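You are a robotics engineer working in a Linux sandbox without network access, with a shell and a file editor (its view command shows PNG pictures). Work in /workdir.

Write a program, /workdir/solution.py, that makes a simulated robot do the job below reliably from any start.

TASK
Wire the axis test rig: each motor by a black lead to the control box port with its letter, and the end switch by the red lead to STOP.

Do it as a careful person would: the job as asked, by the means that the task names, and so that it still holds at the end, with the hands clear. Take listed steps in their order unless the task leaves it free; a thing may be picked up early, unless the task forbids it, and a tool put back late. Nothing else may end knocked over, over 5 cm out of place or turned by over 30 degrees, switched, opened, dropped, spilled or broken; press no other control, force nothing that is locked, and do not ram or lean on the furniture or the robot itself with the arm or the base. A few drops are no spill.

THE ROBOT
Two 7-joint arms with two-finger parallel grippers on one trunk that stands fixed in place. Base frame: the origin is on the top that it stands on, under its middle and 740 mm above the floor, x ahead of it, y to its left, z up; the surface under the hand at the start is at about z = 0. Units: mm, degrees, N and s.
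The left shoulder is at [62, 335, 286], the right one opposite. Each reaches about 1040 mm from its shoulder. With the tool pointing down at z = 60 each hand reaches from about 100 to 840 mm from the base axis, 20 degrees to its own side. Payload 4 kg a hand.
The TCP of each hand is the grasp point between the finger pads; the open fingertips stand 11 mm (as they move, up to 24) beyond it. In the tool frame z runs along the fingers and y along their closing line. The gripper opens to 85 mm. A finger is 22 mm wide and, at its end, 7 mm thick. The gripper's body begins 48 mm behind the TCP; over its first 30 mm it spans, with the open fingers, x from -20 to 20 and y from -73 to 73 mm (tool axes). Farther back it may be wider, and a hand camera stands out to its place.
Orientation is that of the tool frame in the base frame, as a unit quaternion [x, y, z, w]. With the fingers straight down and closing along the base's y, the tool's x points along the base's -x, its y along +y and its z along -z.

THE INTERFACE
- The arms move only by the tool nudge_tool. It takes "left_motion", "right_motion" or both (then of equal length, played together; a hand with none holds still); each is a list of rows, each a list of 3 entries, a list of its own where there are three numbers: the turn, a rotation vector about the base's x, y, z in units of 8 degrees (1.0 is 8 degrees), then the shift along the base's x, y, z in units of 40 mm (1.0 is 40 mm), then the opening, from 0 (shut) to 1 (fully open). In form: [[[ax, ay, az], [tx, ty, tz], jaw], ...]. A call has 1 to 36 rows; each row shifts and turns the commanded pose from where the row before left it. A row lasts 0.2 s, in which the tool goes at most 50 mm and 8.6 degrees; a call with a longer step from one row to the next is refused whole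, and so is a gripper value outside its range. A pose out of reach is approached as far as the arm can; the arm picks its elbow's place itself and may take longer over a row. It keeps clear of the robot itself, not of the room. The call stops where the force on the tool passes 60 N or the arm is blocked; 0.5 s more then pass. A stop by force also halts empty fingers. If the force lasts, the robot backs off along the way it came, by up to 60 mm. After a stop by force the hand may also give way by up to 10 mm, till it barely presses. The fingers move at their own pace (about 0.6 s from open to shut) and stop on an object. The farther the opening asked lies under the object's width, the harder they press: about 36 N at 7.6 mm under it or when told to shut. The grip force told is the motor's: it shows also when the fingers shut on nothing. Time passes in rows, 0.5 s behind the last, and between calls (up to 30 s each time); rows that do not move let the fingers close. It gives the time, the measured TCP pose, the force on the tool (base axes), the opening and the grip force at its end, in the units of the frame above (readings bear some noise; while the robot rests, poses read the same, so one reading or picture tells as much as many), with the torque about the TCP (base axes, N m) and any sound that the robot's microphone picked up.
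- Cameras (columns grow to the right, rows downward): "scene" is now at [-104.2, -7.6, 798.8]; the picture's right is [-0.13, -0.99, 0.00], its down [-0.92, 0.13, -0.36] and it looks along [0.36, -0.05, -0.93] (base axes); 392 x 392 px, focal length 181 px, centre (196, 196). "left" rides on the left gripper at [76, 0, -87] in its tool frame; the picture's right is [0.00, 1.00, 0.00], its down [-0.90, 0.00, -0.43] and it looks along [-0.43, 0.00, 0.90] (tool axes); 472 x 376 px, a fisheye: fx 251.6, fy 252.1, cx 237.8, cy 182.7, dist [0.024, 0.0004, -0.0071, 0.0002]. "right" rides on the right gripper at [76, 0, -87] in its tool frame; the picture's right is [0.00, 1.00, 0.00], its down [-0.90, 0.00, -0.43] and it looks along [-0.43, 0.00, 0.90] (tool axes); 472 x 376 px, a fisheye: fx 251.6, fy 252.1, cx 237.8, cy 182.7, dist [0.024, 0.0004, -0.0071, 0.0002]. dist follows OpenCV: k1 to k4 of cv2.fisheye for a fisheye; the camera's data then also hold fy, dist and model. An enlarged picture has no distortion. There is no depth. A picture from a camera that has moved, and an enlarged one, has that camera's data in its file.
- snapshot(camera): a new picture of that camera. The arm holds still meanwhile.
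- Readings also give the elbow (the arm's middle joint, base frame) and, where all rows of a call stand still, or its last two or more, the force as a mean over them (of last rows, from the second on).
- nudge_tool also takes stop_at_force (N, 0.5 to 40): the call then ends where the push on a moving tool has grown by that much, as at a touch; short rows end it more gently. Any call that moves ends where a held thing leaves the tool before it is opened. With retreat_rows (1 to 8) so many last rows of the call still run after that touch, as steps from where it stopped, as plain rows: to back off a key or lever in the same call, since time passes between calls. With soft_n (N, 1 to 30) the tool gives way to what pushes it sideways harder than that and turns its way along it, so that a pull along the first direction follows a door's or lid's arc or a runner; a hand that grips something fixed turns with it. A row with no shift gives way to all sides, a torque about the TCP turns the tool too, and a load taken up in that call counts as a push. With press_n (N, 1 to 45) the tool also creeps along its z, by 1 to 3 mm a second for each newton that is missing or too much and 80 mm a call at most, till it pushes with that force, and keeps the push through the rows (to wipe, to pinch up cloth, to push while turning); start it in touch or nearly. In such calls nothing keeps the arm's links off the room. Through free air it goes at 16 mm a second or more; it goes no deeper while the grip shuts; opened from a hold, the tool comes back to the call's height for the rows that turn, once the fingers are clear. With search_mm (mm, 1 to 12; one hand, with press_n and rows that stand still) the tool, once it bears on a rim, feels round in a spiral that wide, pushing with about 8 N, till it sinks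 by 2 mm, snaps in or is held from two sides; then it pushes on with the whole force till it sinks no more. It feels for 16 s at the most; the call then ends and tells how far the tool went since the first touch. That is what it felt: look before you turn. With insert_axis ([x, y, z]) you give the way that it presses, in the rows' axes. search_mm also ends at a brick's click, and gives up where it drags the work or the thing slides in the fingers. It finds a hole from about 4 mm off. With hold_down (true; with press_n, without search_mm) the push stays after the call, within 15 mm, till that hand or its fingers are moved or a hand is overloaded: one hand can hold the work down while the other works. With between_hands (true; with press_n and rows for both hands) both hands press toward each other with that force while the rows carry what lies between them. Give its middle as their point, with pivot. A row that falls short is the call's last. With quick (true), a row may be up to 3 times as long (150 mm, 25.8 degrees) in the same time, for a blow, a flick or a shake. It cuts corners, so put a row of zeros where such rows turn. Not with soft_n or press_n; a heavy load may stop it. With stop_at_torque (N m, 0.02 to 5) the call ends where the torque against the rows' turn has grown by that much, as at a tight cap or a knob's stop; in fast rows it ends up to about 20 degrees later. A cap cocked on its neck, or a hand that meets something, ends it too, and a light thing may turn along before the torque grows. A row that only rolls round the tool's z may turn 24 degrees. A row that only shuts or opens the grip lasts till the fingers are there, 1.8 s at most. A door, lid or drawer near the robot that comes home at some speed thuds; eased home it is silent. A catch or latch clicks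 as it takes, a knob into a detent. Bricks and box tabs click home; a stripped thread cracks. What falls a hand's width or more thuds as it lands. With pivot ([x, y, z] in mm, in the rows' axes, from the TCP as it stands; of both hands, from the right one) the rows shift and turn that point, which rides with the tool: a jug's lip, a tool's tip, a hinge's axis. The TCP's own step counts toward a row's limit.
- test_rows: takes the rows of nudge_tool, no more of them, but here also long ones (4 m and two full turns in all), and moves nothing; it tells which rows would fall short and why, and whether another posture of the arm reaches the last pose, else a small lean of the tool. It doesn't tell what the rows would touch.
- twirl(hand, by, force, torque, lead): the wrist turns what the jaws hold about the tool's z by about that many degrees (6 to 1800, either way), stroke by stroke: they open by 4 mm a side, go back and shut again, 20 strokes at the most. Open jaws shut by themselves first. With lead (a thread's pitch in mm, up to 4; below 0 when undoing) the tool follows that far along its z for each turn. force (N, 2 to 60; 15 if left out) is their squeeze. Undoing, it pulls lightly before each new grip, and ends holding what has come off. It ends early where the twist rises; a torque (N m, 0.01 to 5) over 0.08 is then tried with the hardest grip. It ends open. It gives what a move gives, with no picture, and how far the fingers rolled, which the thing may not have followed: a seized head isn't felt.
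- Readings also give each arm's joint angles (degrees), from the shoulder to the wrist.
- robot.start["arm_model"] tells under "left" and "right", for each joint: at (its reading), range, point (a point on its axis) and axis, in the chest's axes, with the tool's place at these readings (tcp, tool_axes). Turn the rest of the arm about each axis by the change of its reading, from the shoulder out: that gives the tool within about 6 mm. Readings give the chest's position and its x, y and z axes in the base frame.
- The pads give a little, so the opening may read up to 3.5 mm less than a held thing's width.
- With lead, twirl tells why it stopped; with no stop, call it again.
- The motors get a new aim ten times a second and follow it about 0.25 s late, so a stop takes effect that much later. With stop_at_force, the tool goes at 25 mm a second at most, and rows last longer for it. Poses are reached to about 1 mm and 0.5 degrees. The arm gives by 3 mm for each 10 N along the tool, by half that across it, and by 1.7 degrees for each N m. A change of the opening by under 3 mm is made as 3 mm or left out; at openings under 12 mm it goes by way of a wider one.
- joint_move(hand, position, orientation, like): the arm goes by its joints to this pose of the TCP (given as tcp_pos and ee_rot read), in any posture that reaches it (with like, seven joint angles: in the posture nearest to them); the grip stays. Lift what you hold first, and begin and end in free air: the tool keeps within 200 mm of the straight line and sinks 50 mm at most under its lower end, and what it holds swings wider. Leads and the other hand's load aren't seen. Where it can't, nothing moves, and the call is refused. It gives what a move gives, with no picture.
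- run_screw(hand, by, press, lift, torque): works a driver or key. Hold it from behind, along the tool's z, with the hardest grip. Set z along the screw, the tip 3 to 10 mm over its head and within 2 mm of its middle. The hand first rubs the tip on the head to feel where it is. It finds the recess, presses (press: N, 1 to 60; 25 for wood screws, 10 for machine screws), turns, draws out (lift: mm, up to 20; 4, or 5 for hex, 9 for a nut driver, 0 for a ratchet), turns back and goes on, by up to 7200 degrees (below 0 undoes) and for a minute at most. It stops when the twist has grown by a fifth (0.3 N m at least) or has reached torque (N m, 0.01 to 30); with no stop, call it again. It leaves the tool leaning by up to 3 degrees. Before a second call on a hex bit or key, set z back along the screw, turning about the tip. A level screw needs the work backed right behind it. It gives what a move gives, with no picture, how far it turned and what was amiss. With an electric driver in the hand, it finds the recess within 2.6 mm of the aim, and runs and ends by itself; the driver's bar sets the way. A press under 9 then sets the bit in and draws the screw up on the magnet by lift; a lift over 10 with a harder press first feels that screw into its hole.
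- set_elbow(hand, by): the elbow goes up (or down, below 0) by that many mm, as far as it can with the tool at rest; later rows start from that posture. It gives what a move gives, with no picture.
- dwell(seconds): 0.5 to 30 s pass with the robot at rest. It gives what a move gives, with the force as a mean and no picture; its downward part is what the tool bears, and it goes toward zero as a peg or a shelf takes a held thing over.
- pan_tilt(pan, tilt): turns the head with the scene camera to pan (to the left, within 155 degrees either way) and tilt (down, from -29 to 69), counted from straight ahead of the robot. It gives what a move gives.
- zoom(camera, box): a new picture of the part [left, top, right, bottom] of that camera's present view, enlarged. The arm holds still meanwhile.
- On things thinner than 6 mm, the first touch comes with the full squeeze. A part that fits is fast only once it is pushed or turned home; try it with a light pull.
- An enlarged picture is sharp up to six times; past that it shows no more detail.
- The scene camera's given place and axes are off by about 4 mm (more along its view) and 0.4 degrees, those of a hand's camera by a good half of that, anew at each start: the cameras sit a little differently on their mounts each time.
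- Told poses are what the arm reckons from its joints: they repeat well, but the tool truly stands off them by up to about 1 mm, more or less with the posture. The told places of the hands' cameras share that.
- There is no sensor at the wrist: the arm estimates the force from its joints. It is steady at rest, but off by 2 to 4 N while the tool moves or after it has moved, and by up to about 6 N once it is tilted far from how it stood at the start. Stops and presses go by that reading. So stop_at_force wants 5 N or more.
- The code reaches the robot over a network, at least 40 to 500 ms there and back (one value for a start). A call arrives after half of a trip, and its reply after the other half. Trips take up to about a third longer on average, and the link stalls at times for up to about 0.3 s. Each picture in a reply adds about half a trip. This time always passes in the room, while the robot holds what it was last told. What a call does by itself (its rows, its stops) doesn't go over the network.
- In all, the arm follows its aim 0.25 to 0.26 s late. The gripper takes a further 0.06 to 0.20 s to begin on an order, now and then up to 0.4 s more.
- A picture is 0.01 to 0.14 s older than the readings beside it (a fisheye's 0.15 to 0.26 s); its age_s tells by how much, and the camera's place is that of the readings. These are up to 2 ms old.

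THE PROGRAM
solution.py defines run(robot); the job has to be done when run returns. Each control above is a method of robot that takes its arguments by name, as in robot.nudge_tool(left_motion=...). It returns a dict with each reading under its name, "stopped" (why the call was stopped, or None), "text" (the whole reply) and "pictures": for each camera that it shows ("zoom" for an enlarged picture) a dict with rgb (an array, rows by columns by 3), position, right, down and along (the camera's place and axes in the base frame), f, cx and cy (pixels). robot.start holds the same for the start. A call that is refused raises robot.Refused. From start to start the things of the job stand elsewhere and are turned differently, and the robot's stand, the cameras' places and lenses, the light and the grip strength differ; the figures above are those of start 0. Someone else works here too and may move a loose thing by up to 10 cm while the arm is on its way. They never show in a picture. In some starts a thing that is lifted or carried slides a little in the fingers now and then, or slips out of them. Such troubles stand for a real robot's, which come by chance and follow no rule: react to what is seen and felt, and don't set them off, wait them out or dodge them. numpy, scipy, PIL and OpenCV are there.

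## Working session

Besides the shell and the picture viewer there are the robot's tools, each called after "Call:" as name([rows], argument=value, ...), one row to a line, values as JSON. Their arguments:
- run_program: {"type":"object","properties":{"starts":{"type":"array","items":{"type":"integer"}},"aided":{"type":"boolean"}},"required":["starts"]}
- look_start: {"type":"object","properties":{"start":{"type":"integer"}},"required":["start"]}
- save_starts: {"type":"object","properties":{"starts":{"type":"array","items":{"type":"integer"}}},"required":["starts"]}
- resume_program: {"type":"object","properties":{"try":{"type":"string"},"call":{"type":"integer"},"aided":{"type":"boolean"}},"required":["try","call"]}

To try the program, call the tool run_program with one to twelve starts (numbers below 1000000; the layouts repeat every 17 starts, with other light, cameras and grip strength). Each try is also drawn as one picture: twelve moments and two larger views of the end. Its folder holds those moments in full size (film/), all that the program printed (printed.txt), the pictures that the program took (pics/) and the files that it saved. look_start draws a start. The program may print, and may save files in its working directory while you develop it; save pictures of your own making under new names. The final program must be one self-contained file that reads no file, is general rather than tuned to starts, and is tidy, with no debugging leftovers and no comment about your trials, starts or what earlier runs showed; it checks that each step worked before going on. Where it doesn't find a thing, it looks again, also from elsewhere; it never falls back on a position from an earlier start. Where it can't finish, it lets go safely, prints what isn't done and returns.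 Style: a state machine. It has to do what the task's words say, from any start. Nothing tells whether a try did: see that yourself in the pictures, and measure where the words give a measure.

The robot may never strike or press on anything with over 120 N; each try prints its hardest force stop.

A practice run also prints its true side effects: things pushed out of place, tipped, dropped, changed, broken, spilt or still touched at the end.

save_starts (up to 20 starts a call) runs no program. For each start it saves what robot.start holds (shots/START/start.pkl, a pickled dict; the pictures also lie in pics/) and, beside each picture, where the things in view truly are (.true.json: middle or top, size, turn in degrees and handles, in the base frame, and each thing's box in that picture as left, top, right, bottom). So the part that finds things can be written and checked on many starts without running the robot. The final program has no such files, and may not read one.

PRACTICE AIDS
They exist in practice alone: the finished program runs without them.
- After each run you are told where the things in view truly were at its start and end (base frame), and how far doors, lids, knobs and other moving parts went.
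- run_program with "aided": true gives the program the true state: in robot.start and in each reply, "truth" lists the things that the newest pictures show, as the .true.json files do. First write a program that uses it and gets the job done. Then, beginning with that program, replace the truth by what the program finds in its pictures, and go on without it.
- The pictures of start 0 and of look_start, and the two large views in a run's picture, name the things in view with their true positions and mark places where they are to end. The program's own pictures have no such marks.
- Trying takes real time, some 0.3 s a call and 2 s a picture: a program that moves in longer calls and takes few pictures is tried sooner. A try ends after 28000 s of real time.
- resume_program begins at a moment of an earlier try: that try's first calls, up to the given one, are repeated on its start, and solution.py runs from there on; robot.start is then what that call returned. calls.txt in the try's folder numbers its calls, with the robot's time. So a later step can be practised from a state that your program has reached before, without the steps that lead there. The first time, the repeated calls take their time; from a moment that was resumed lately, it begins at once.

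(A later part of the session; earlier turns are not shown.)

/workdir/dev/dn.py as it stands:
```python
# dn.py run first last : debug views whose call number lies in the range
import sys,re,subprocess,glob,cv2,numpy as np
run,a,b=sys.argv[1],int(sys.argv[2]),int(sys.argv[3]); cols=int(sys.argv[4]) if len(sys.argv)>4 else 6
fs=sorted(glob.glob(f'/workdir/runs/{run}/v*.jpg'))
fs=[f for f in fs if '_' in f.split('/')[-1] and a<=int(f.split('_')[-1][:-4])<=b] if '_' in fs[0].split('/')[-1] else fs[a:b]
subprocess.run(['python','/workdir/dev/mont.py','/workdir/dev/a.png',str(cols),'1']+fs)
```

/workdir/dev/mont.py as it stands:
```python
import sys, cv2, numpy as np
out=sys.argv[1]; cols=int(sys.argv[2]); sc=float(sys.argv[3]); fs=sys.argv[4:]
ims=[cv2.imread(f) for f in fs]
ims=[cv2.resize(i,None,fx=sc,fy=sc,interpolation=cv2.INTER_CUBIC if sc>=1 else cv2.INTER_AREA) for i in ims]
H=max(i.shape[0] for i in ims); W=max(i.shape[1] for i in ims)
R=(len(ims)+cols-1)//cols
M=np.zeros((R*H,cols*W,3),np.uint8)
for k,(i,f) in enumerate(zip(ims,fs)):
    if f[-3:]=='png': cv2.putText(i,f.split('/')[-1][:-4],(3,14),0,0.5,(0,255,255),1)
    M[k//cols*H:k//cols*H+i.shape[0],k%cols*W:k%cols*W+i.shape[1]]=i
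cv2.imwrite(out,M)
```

View /workdir/dev/a.png

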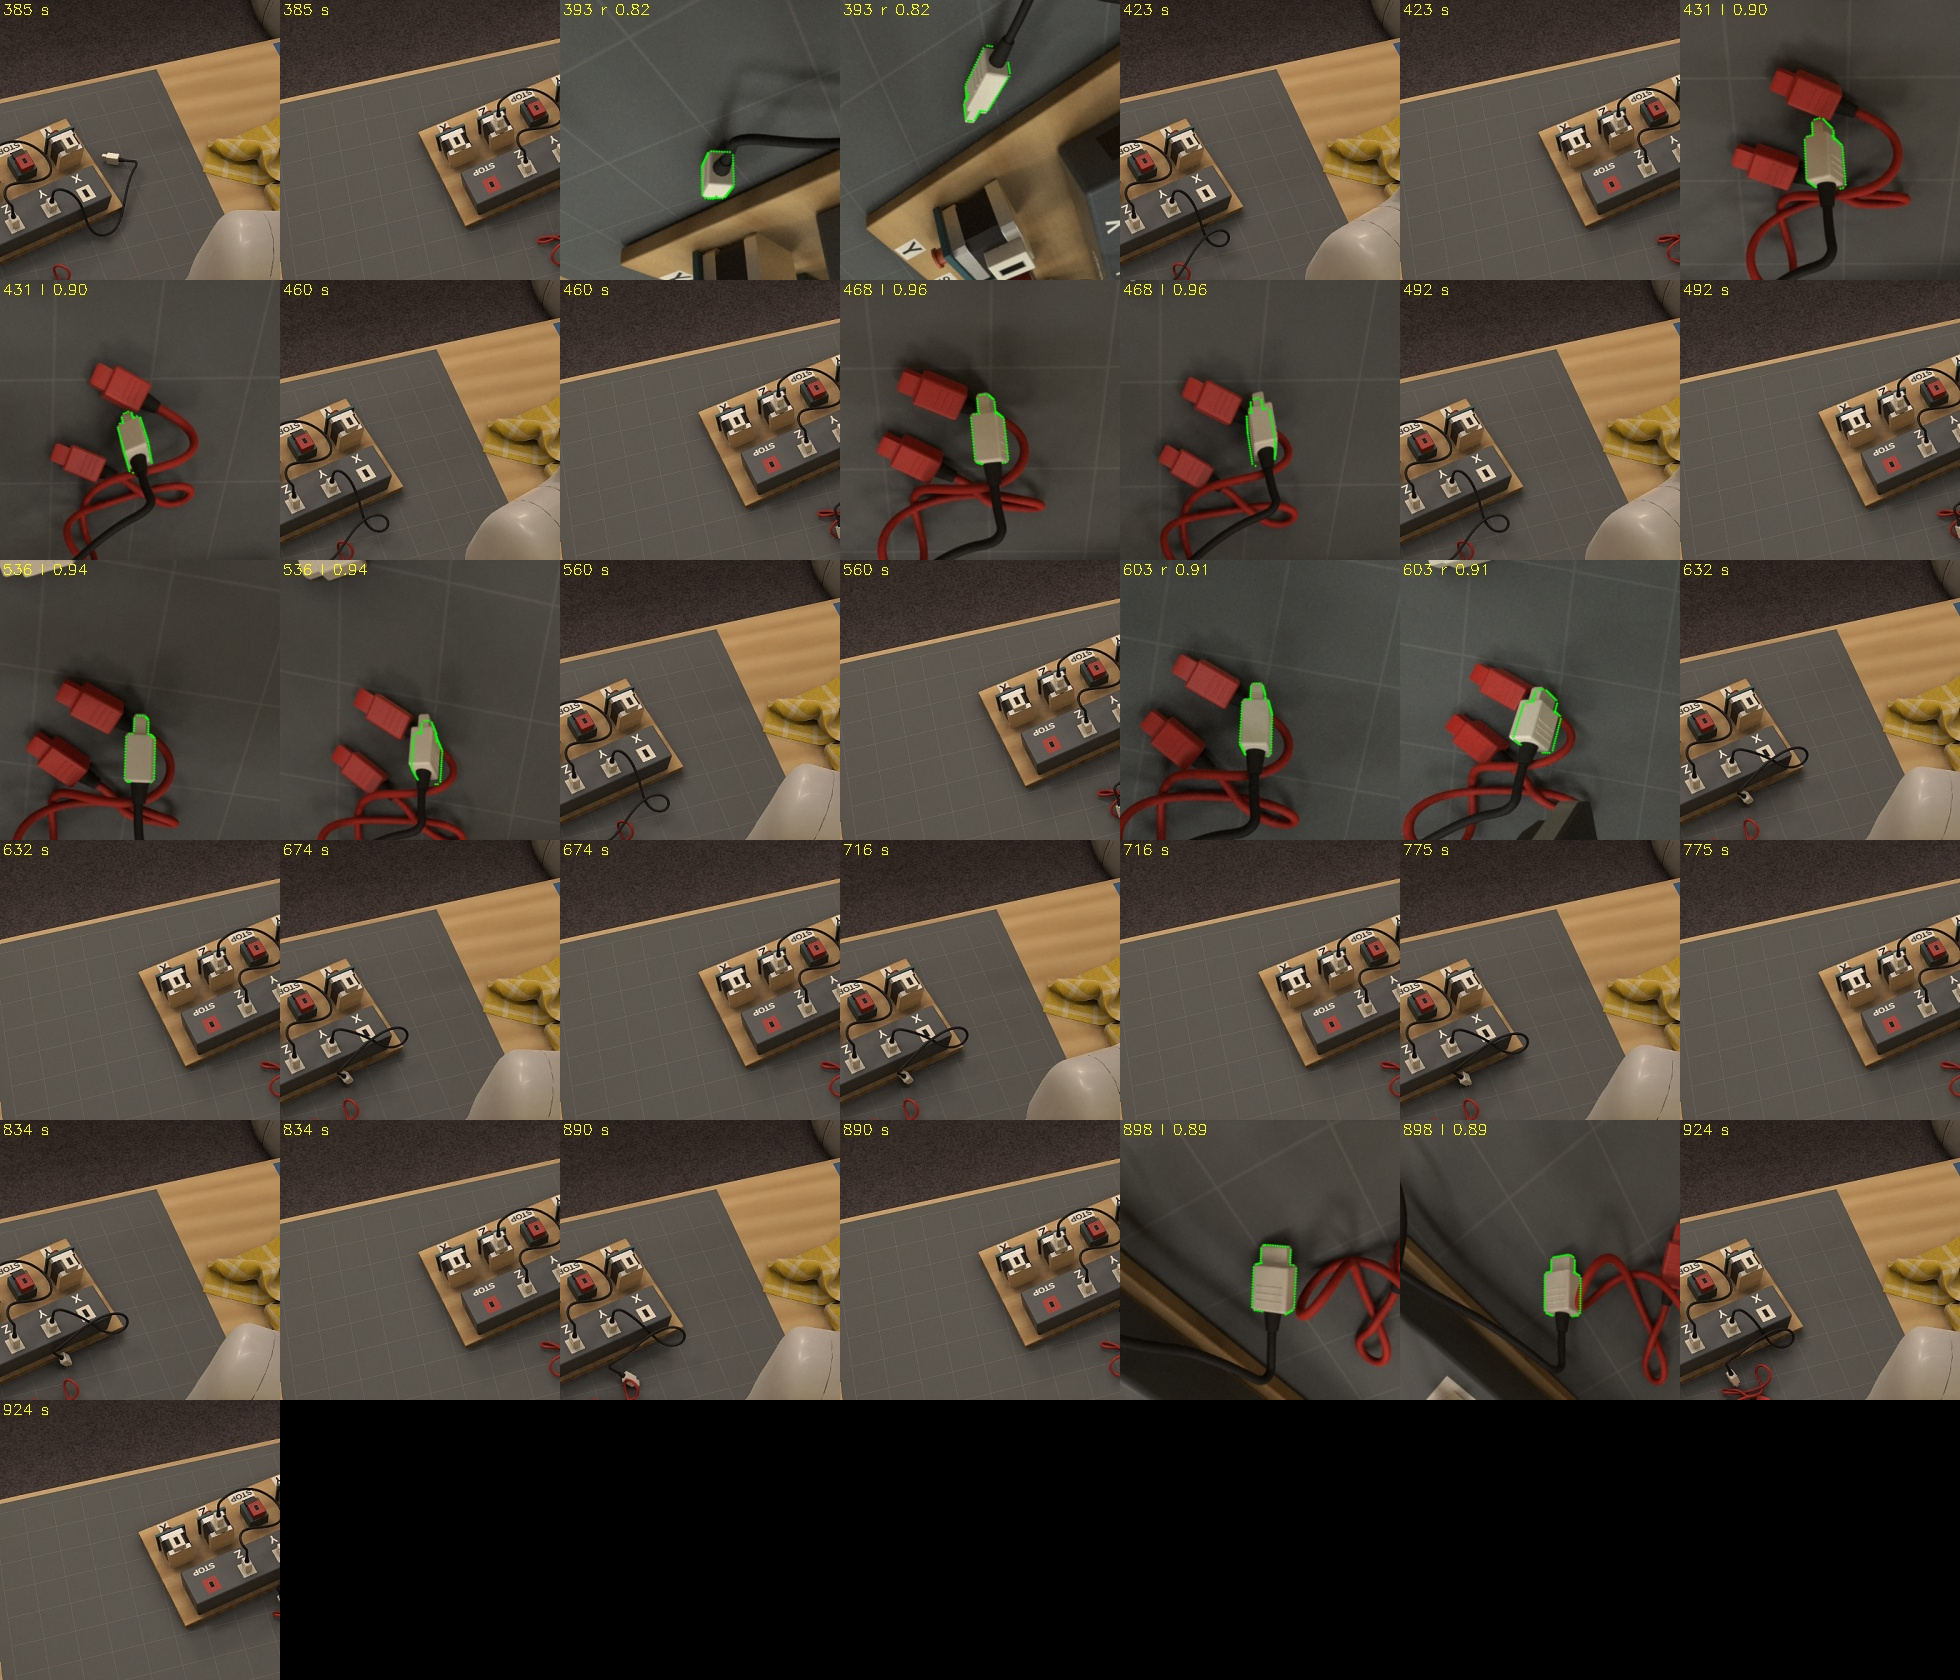

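```bash
cd /workdir; cat > dev/ev.sh <<'E'
#!/bin/bash
# events of a run between two calls
awk -v a=$2 -v b=$3 '/^  #/{n=substr($1,2)+0} n>=a && n<=b' /workdir/runs/$1/debug.txt | grep -v '^  #.*\(zoom\|dwell\|every row\)' | grep -v '^BOX\|^TARGET\|^STATE \(choose\|recover\|survey\)' | awk '/^  #/{ if ($0 ~ /stopped|heard|fall short/) print; next} {print}' | sed 's/np.float64//g; s/array//g; s/  */ /g' | cut -c1-${4:-190}
E
chmod +x dev/ev.sh; dev/ev.sh 034_start111 540 940 | head -90; python dev/dn.py 034_start111 286 1310 8
```

```text
STATE carry
DROP [ 446.9 -416.7 230. ]
STATE aim_plug
FIT held ('right',) [84. 74. 73.] [ 0. 0. -0.] [-0. 0.2 0. ]
SLOTSCORE 0.99127495
SLOT [-0.7 0.3 -0. ]
STATE insert
START [ 0.3 0.4 -12.5] [ 0. -0.1 0.1]
 #557 nudge r {'stop_at_force': 6} t1222.8 p[328.5, -268.5, 97.5] F[-1.2, 1.2, 1.0] w16.0 q[17, 18, 5, 134, -2, 28, 109] ['stopped in row 3 (right hand): the force on the tool changed by as 
TOUCH [ 0.4 0.2 -5.4]
PUSH 12 0 False [ 0.4 0.2 -5.3] False
PUSH 18 0 False [ 0.6 0.2 -3.3] False
 #560 nudge r {'press_n': 25} t1230.8 p[328.7, -268.4, 91.1] F[-6.0, -1.5, 26.0] w16.0 q[16, 19, 4, 135, -3, 26, 109] ['heard: snap']
PUSH 25 0 False [0.5 0.5 1. ] True
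STATE release
PLUGS [([18.0, -23.0], 0.57), ([406.0, -394.0], 0.56), ([16.0, 25.0], 0.51)]
PICK right [ 406. -393.5 5.5] 1.1383805916960972 True
STATE measure
FIT lying ((0.9714285714285714), ([ 0.5, 0.4, 0.7, -0.2, -0.8, 0.6, 0.8, -0.4, -0.3, 405.2, -390.9, 7.9]))
STATE pick_up
FIT again 0.9857142857142858 [ 0.2 0.7 -0.4]
STATE present
STATE hand_over
FIT held ('left', 'right') [51. 58. 60.] [-1.1 -0.4 -2.7] [ 0.3 -9.6 -0.4]
>> hand_over: the plug is not to be made out in the fingers
STATE lay_down
PLUGS [([18.0, -23.0], 0.58), ([16.0, 25.0], 0.52), ([319.0, -512.0], 0.47)]
STATE search
PLUGS [([406.0, -306.0], 0.73)]
STATE fetch
STRAYS [(([ 404.6, -308.4, 12.7]), 0.81), (([ 421.8, -173. , 51.7]), 0.44), (([ 459. , -217.5, 37.7]), 0.38), (([ 415.1, -239.4, 12.7]), 0.39), (([362.3, -78.1, 8.7]), 0.39)]
 #665 nudge r {'stop_at_force': 5} t1425.1 p[405.4, -309.1, 35.0] F[-2.0, 0.7, 2.1] w49.6 q[10, 33, 9, 125, -13, 22, -66] ['stopped in row 28 (right hand): the force on the tool changed by a
GRAB [ 404.6 -308.4 12.7] [ 0.9 0.2 -0.4] -0.8883835944640694 [ 404.9 -309.3 39.6] 0.0
>> fetch: the fingers missed the stray plug
PLUGS [([18.0, -23.0], 0.57), ([16.0, 25.0], 0.51), ([320.0, -512.0], 0.46)]
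STATE search
PLUGS [([422.0, -298.0], 0.73)]
STATE fetch
STRAYS [(([ 420.4, -299.8, 8.7]), 0.8), (([ 426.4, -170.4, 46.7]), 0.38), (([ 453.4, -221.9, 53.7]), 0.41)]
 #724 nudge r {'stop_at_force': 5} t1538.2 p[420.2, -301.1, 35.1] F[0.1, 2.0, 1.3] w49.2 q[3, 34, -2, 122, 4, 23, -68] ['stopped in row 28 (right hand): the force on the tool changed by as m
GRAB [ 420.4 -299.8 8.7] [ 0.8 0.4 -0.4] -1.0776390130986255 [ 420. -300.8 39.7] 0.0
>> fetch: the fingers missed the stray plug
PLUGS [([18.0, -23.0], 0.56), ([16.0, 25.0], 0.52), ([320.0, -512.0], 0.46)]
STATE search
PLUGS [([427.0, -296.0], 0.81)]
PICK right [ 427. -296. 5.5] -7.399630877101139 False
STATE measure
FIT lying ((0.9459459459459459), ([ 0.4, 0.2, 0.9, 0.5, -0.9, -0. , 0.8, 0.5, -0.4, 432.1, -291. , 5.3]))
STATE pick_up
FIT again 0.9861111111111112 [-0. 0.3 -0. ]
>> pick_up: the fingers closed to 0.0 mm, not on the plug alone
PLUGS [([13.0, -24.0], 0.52), ([16.0, 25.0], 0.51)]
STATE search
PLUGS [([427.0, -296.0], 0.92)]
STATE fetch
STRAYS [(([ 425.6, -296.9, 12.7]), 0.78), (([ 439.9, -224.7, 12.7]), 0.45), (([ 427.8, -173. , 36.7]), 0.42), (([ 386.1, -108.6, 56.7]), 0.42)]
 #853 nudge r {'stop_at_force': 5} t1762.7 p[426.5, -294.8, 35.0] F[-0.3, 0.3, 2.0] w49.2 q[6, 35, 1, 121, -2, 24, -63] ['stopped in row 28 (right hand): the force on the tool changed by as 
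GRAB [ 425.6 -296.9 12.7] [ 0.9 0.2 -0.4] -0.29578155356350977 [ 426.1 -295.2 39.4] 0.0
>> fetch: the fingers missed the stray plug
PLUGS [([18.0, -23.0], 0.56), ([16.0, 25.0], 0.51), ([320.0, -512.0], 0.46)]
STATE search
PLUGS [([432.0, -292.0], 0.93)]
PICK right [ 431.5 -291.5 5.5] -7.991612119526318 False
STATE measure
FIT lying ((0.6133333333333333), ([ 0.5, 0. , 0.9, 0.4, -0.9, -0.2, 0.8, 0.5, -0.4, 437.5, -287.2, 6.5]))
STATE pick_up
FIT again 0.9726027397260274 [ 0.5 -1.8 -0.4]
>> pick_up: the fingers closed to 0.0 mm, not on the plug alone
PLUGS [([13.0, -24.0], 0.53), ([16.0, 25.0], 0.51)]
STATE search
```

View /workdir/dev/a.png

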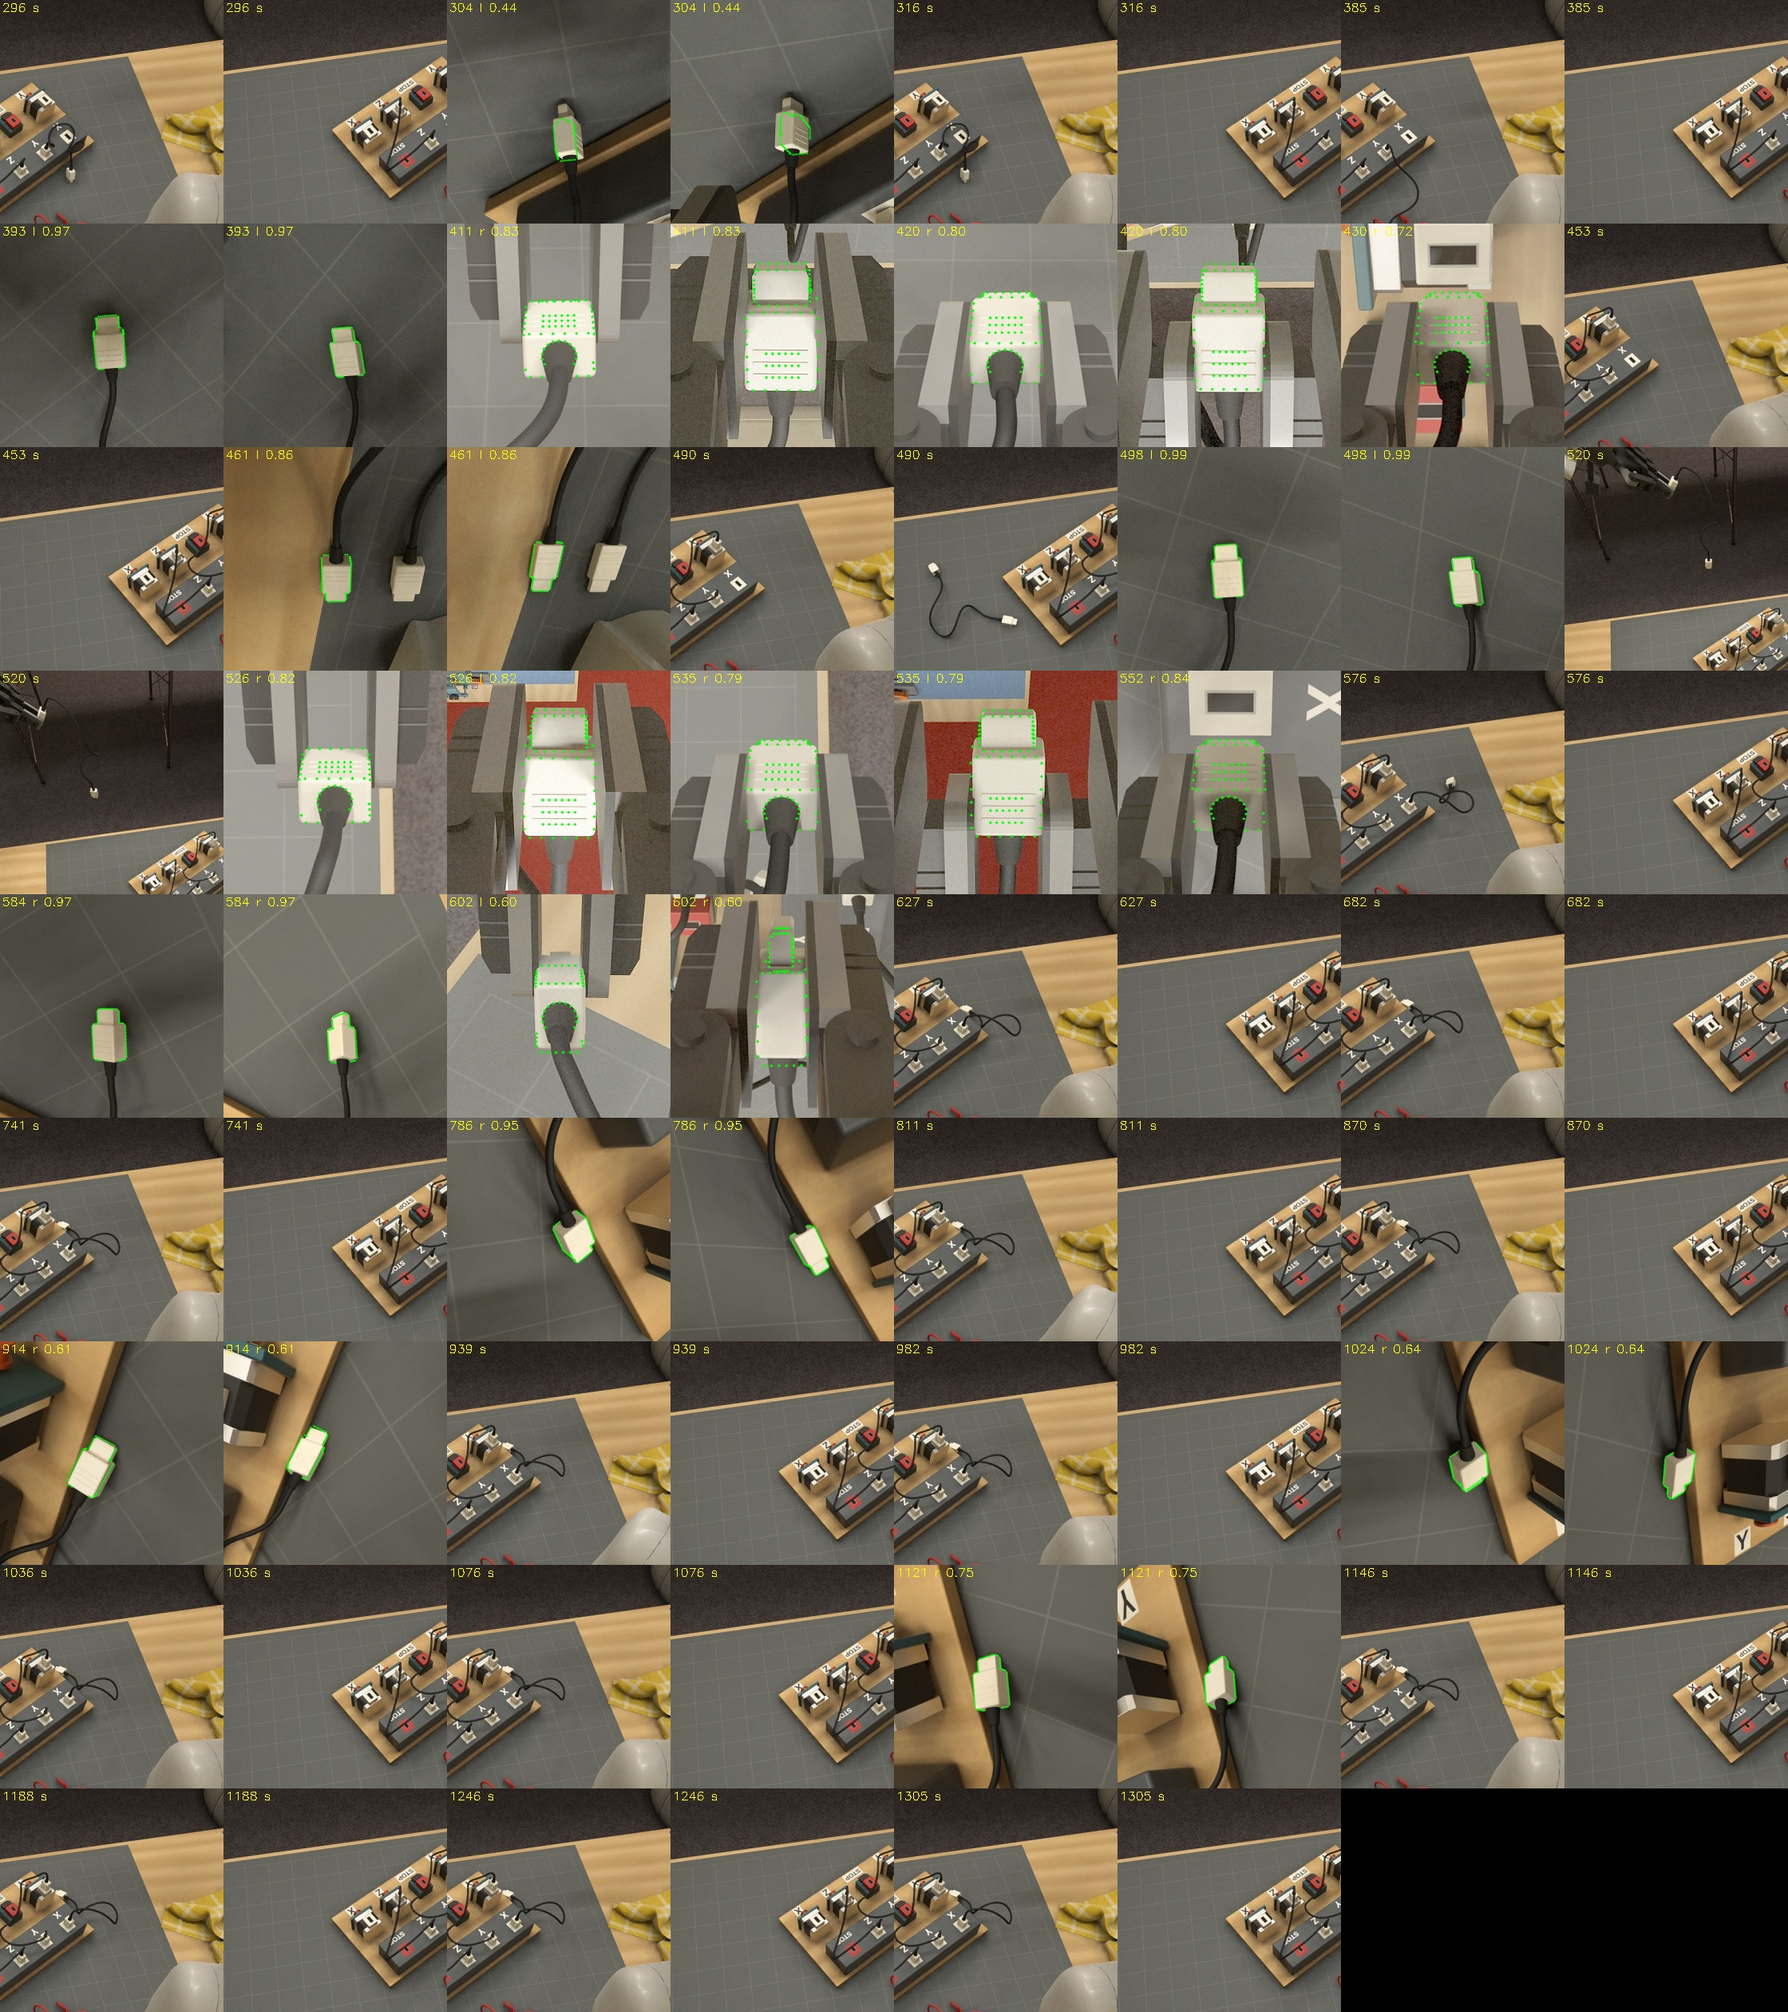

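```bash
cd /workdir; ls; ls dev; wc -l dev/src/*; cat dev/src/70_job.py
```

```text
dev
pics
runs
shots
solution.py
src
start0
a.png
arm5.json
b.png
build.sh
cache_011_start0.pkl
cache_011_start1.pkl
cache_011_start13.pkl
cache_011_start4.pkl
cache_012_start10.pkl
cache_012_start2.pkl
cache_012_start3.pkl
cache_012_start5.pkl
cache_012_start7.pkl
cache_012_start9.pkl
collect1.py
collect2.py
collect3.py
data.py
dn.py
dv.sh
e28.py
e29.py
e30.py
e31.py
e32.py
ev.sh
f_028_start26_539.pkl
final.py
fit2.py
fix_015_10.pkl
fix_015_13.pkl
fix_015_3.pkl
fix_015_4.pkl
fix_015_5.pkl
fix_015_7.pkl
geo.py
hang.pkl
hook.py
ins.py
land.py
lib0.py
lib1.py
m1.py
mkstate.py
mont.py
mont0.png
mont1.png
p1.py
p_job.py
p_push.py
p_rock.py
p_strip.py
probe.sh
s1.py
s2.py
src_015
src_017
src_021
src_028
src_034
st.sh
state.pkl
stray_sets.py
stray_sets2.py
strays_021_start0.pkl
strays_021_start12.pkl
strays_021_start8.pkl
strays_028_start21.pkl
strays_028_start24.pkl
strays_032.pkl
sub.py
t1.py
t10.py
t11.py
t12.py
t13.py
t14.py
t15.py
t16.py
t17.py
t2.py
t3.py
t30.py
t31.py
t32.py
t33.py
t34.py
t35.py
t36.py
t37.py
t4.py
t5.py
t6.py
t7.py
t8.py
t9.py
t_pinch.py
t_strip.py
v1.py
v2.py
v3.py
v4.py
v5.py
v6.py
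v7.py
v8.pywc: 'dev/src/*': No such file or directory
cat: dev/src/70_job.py: No such file or directory
```

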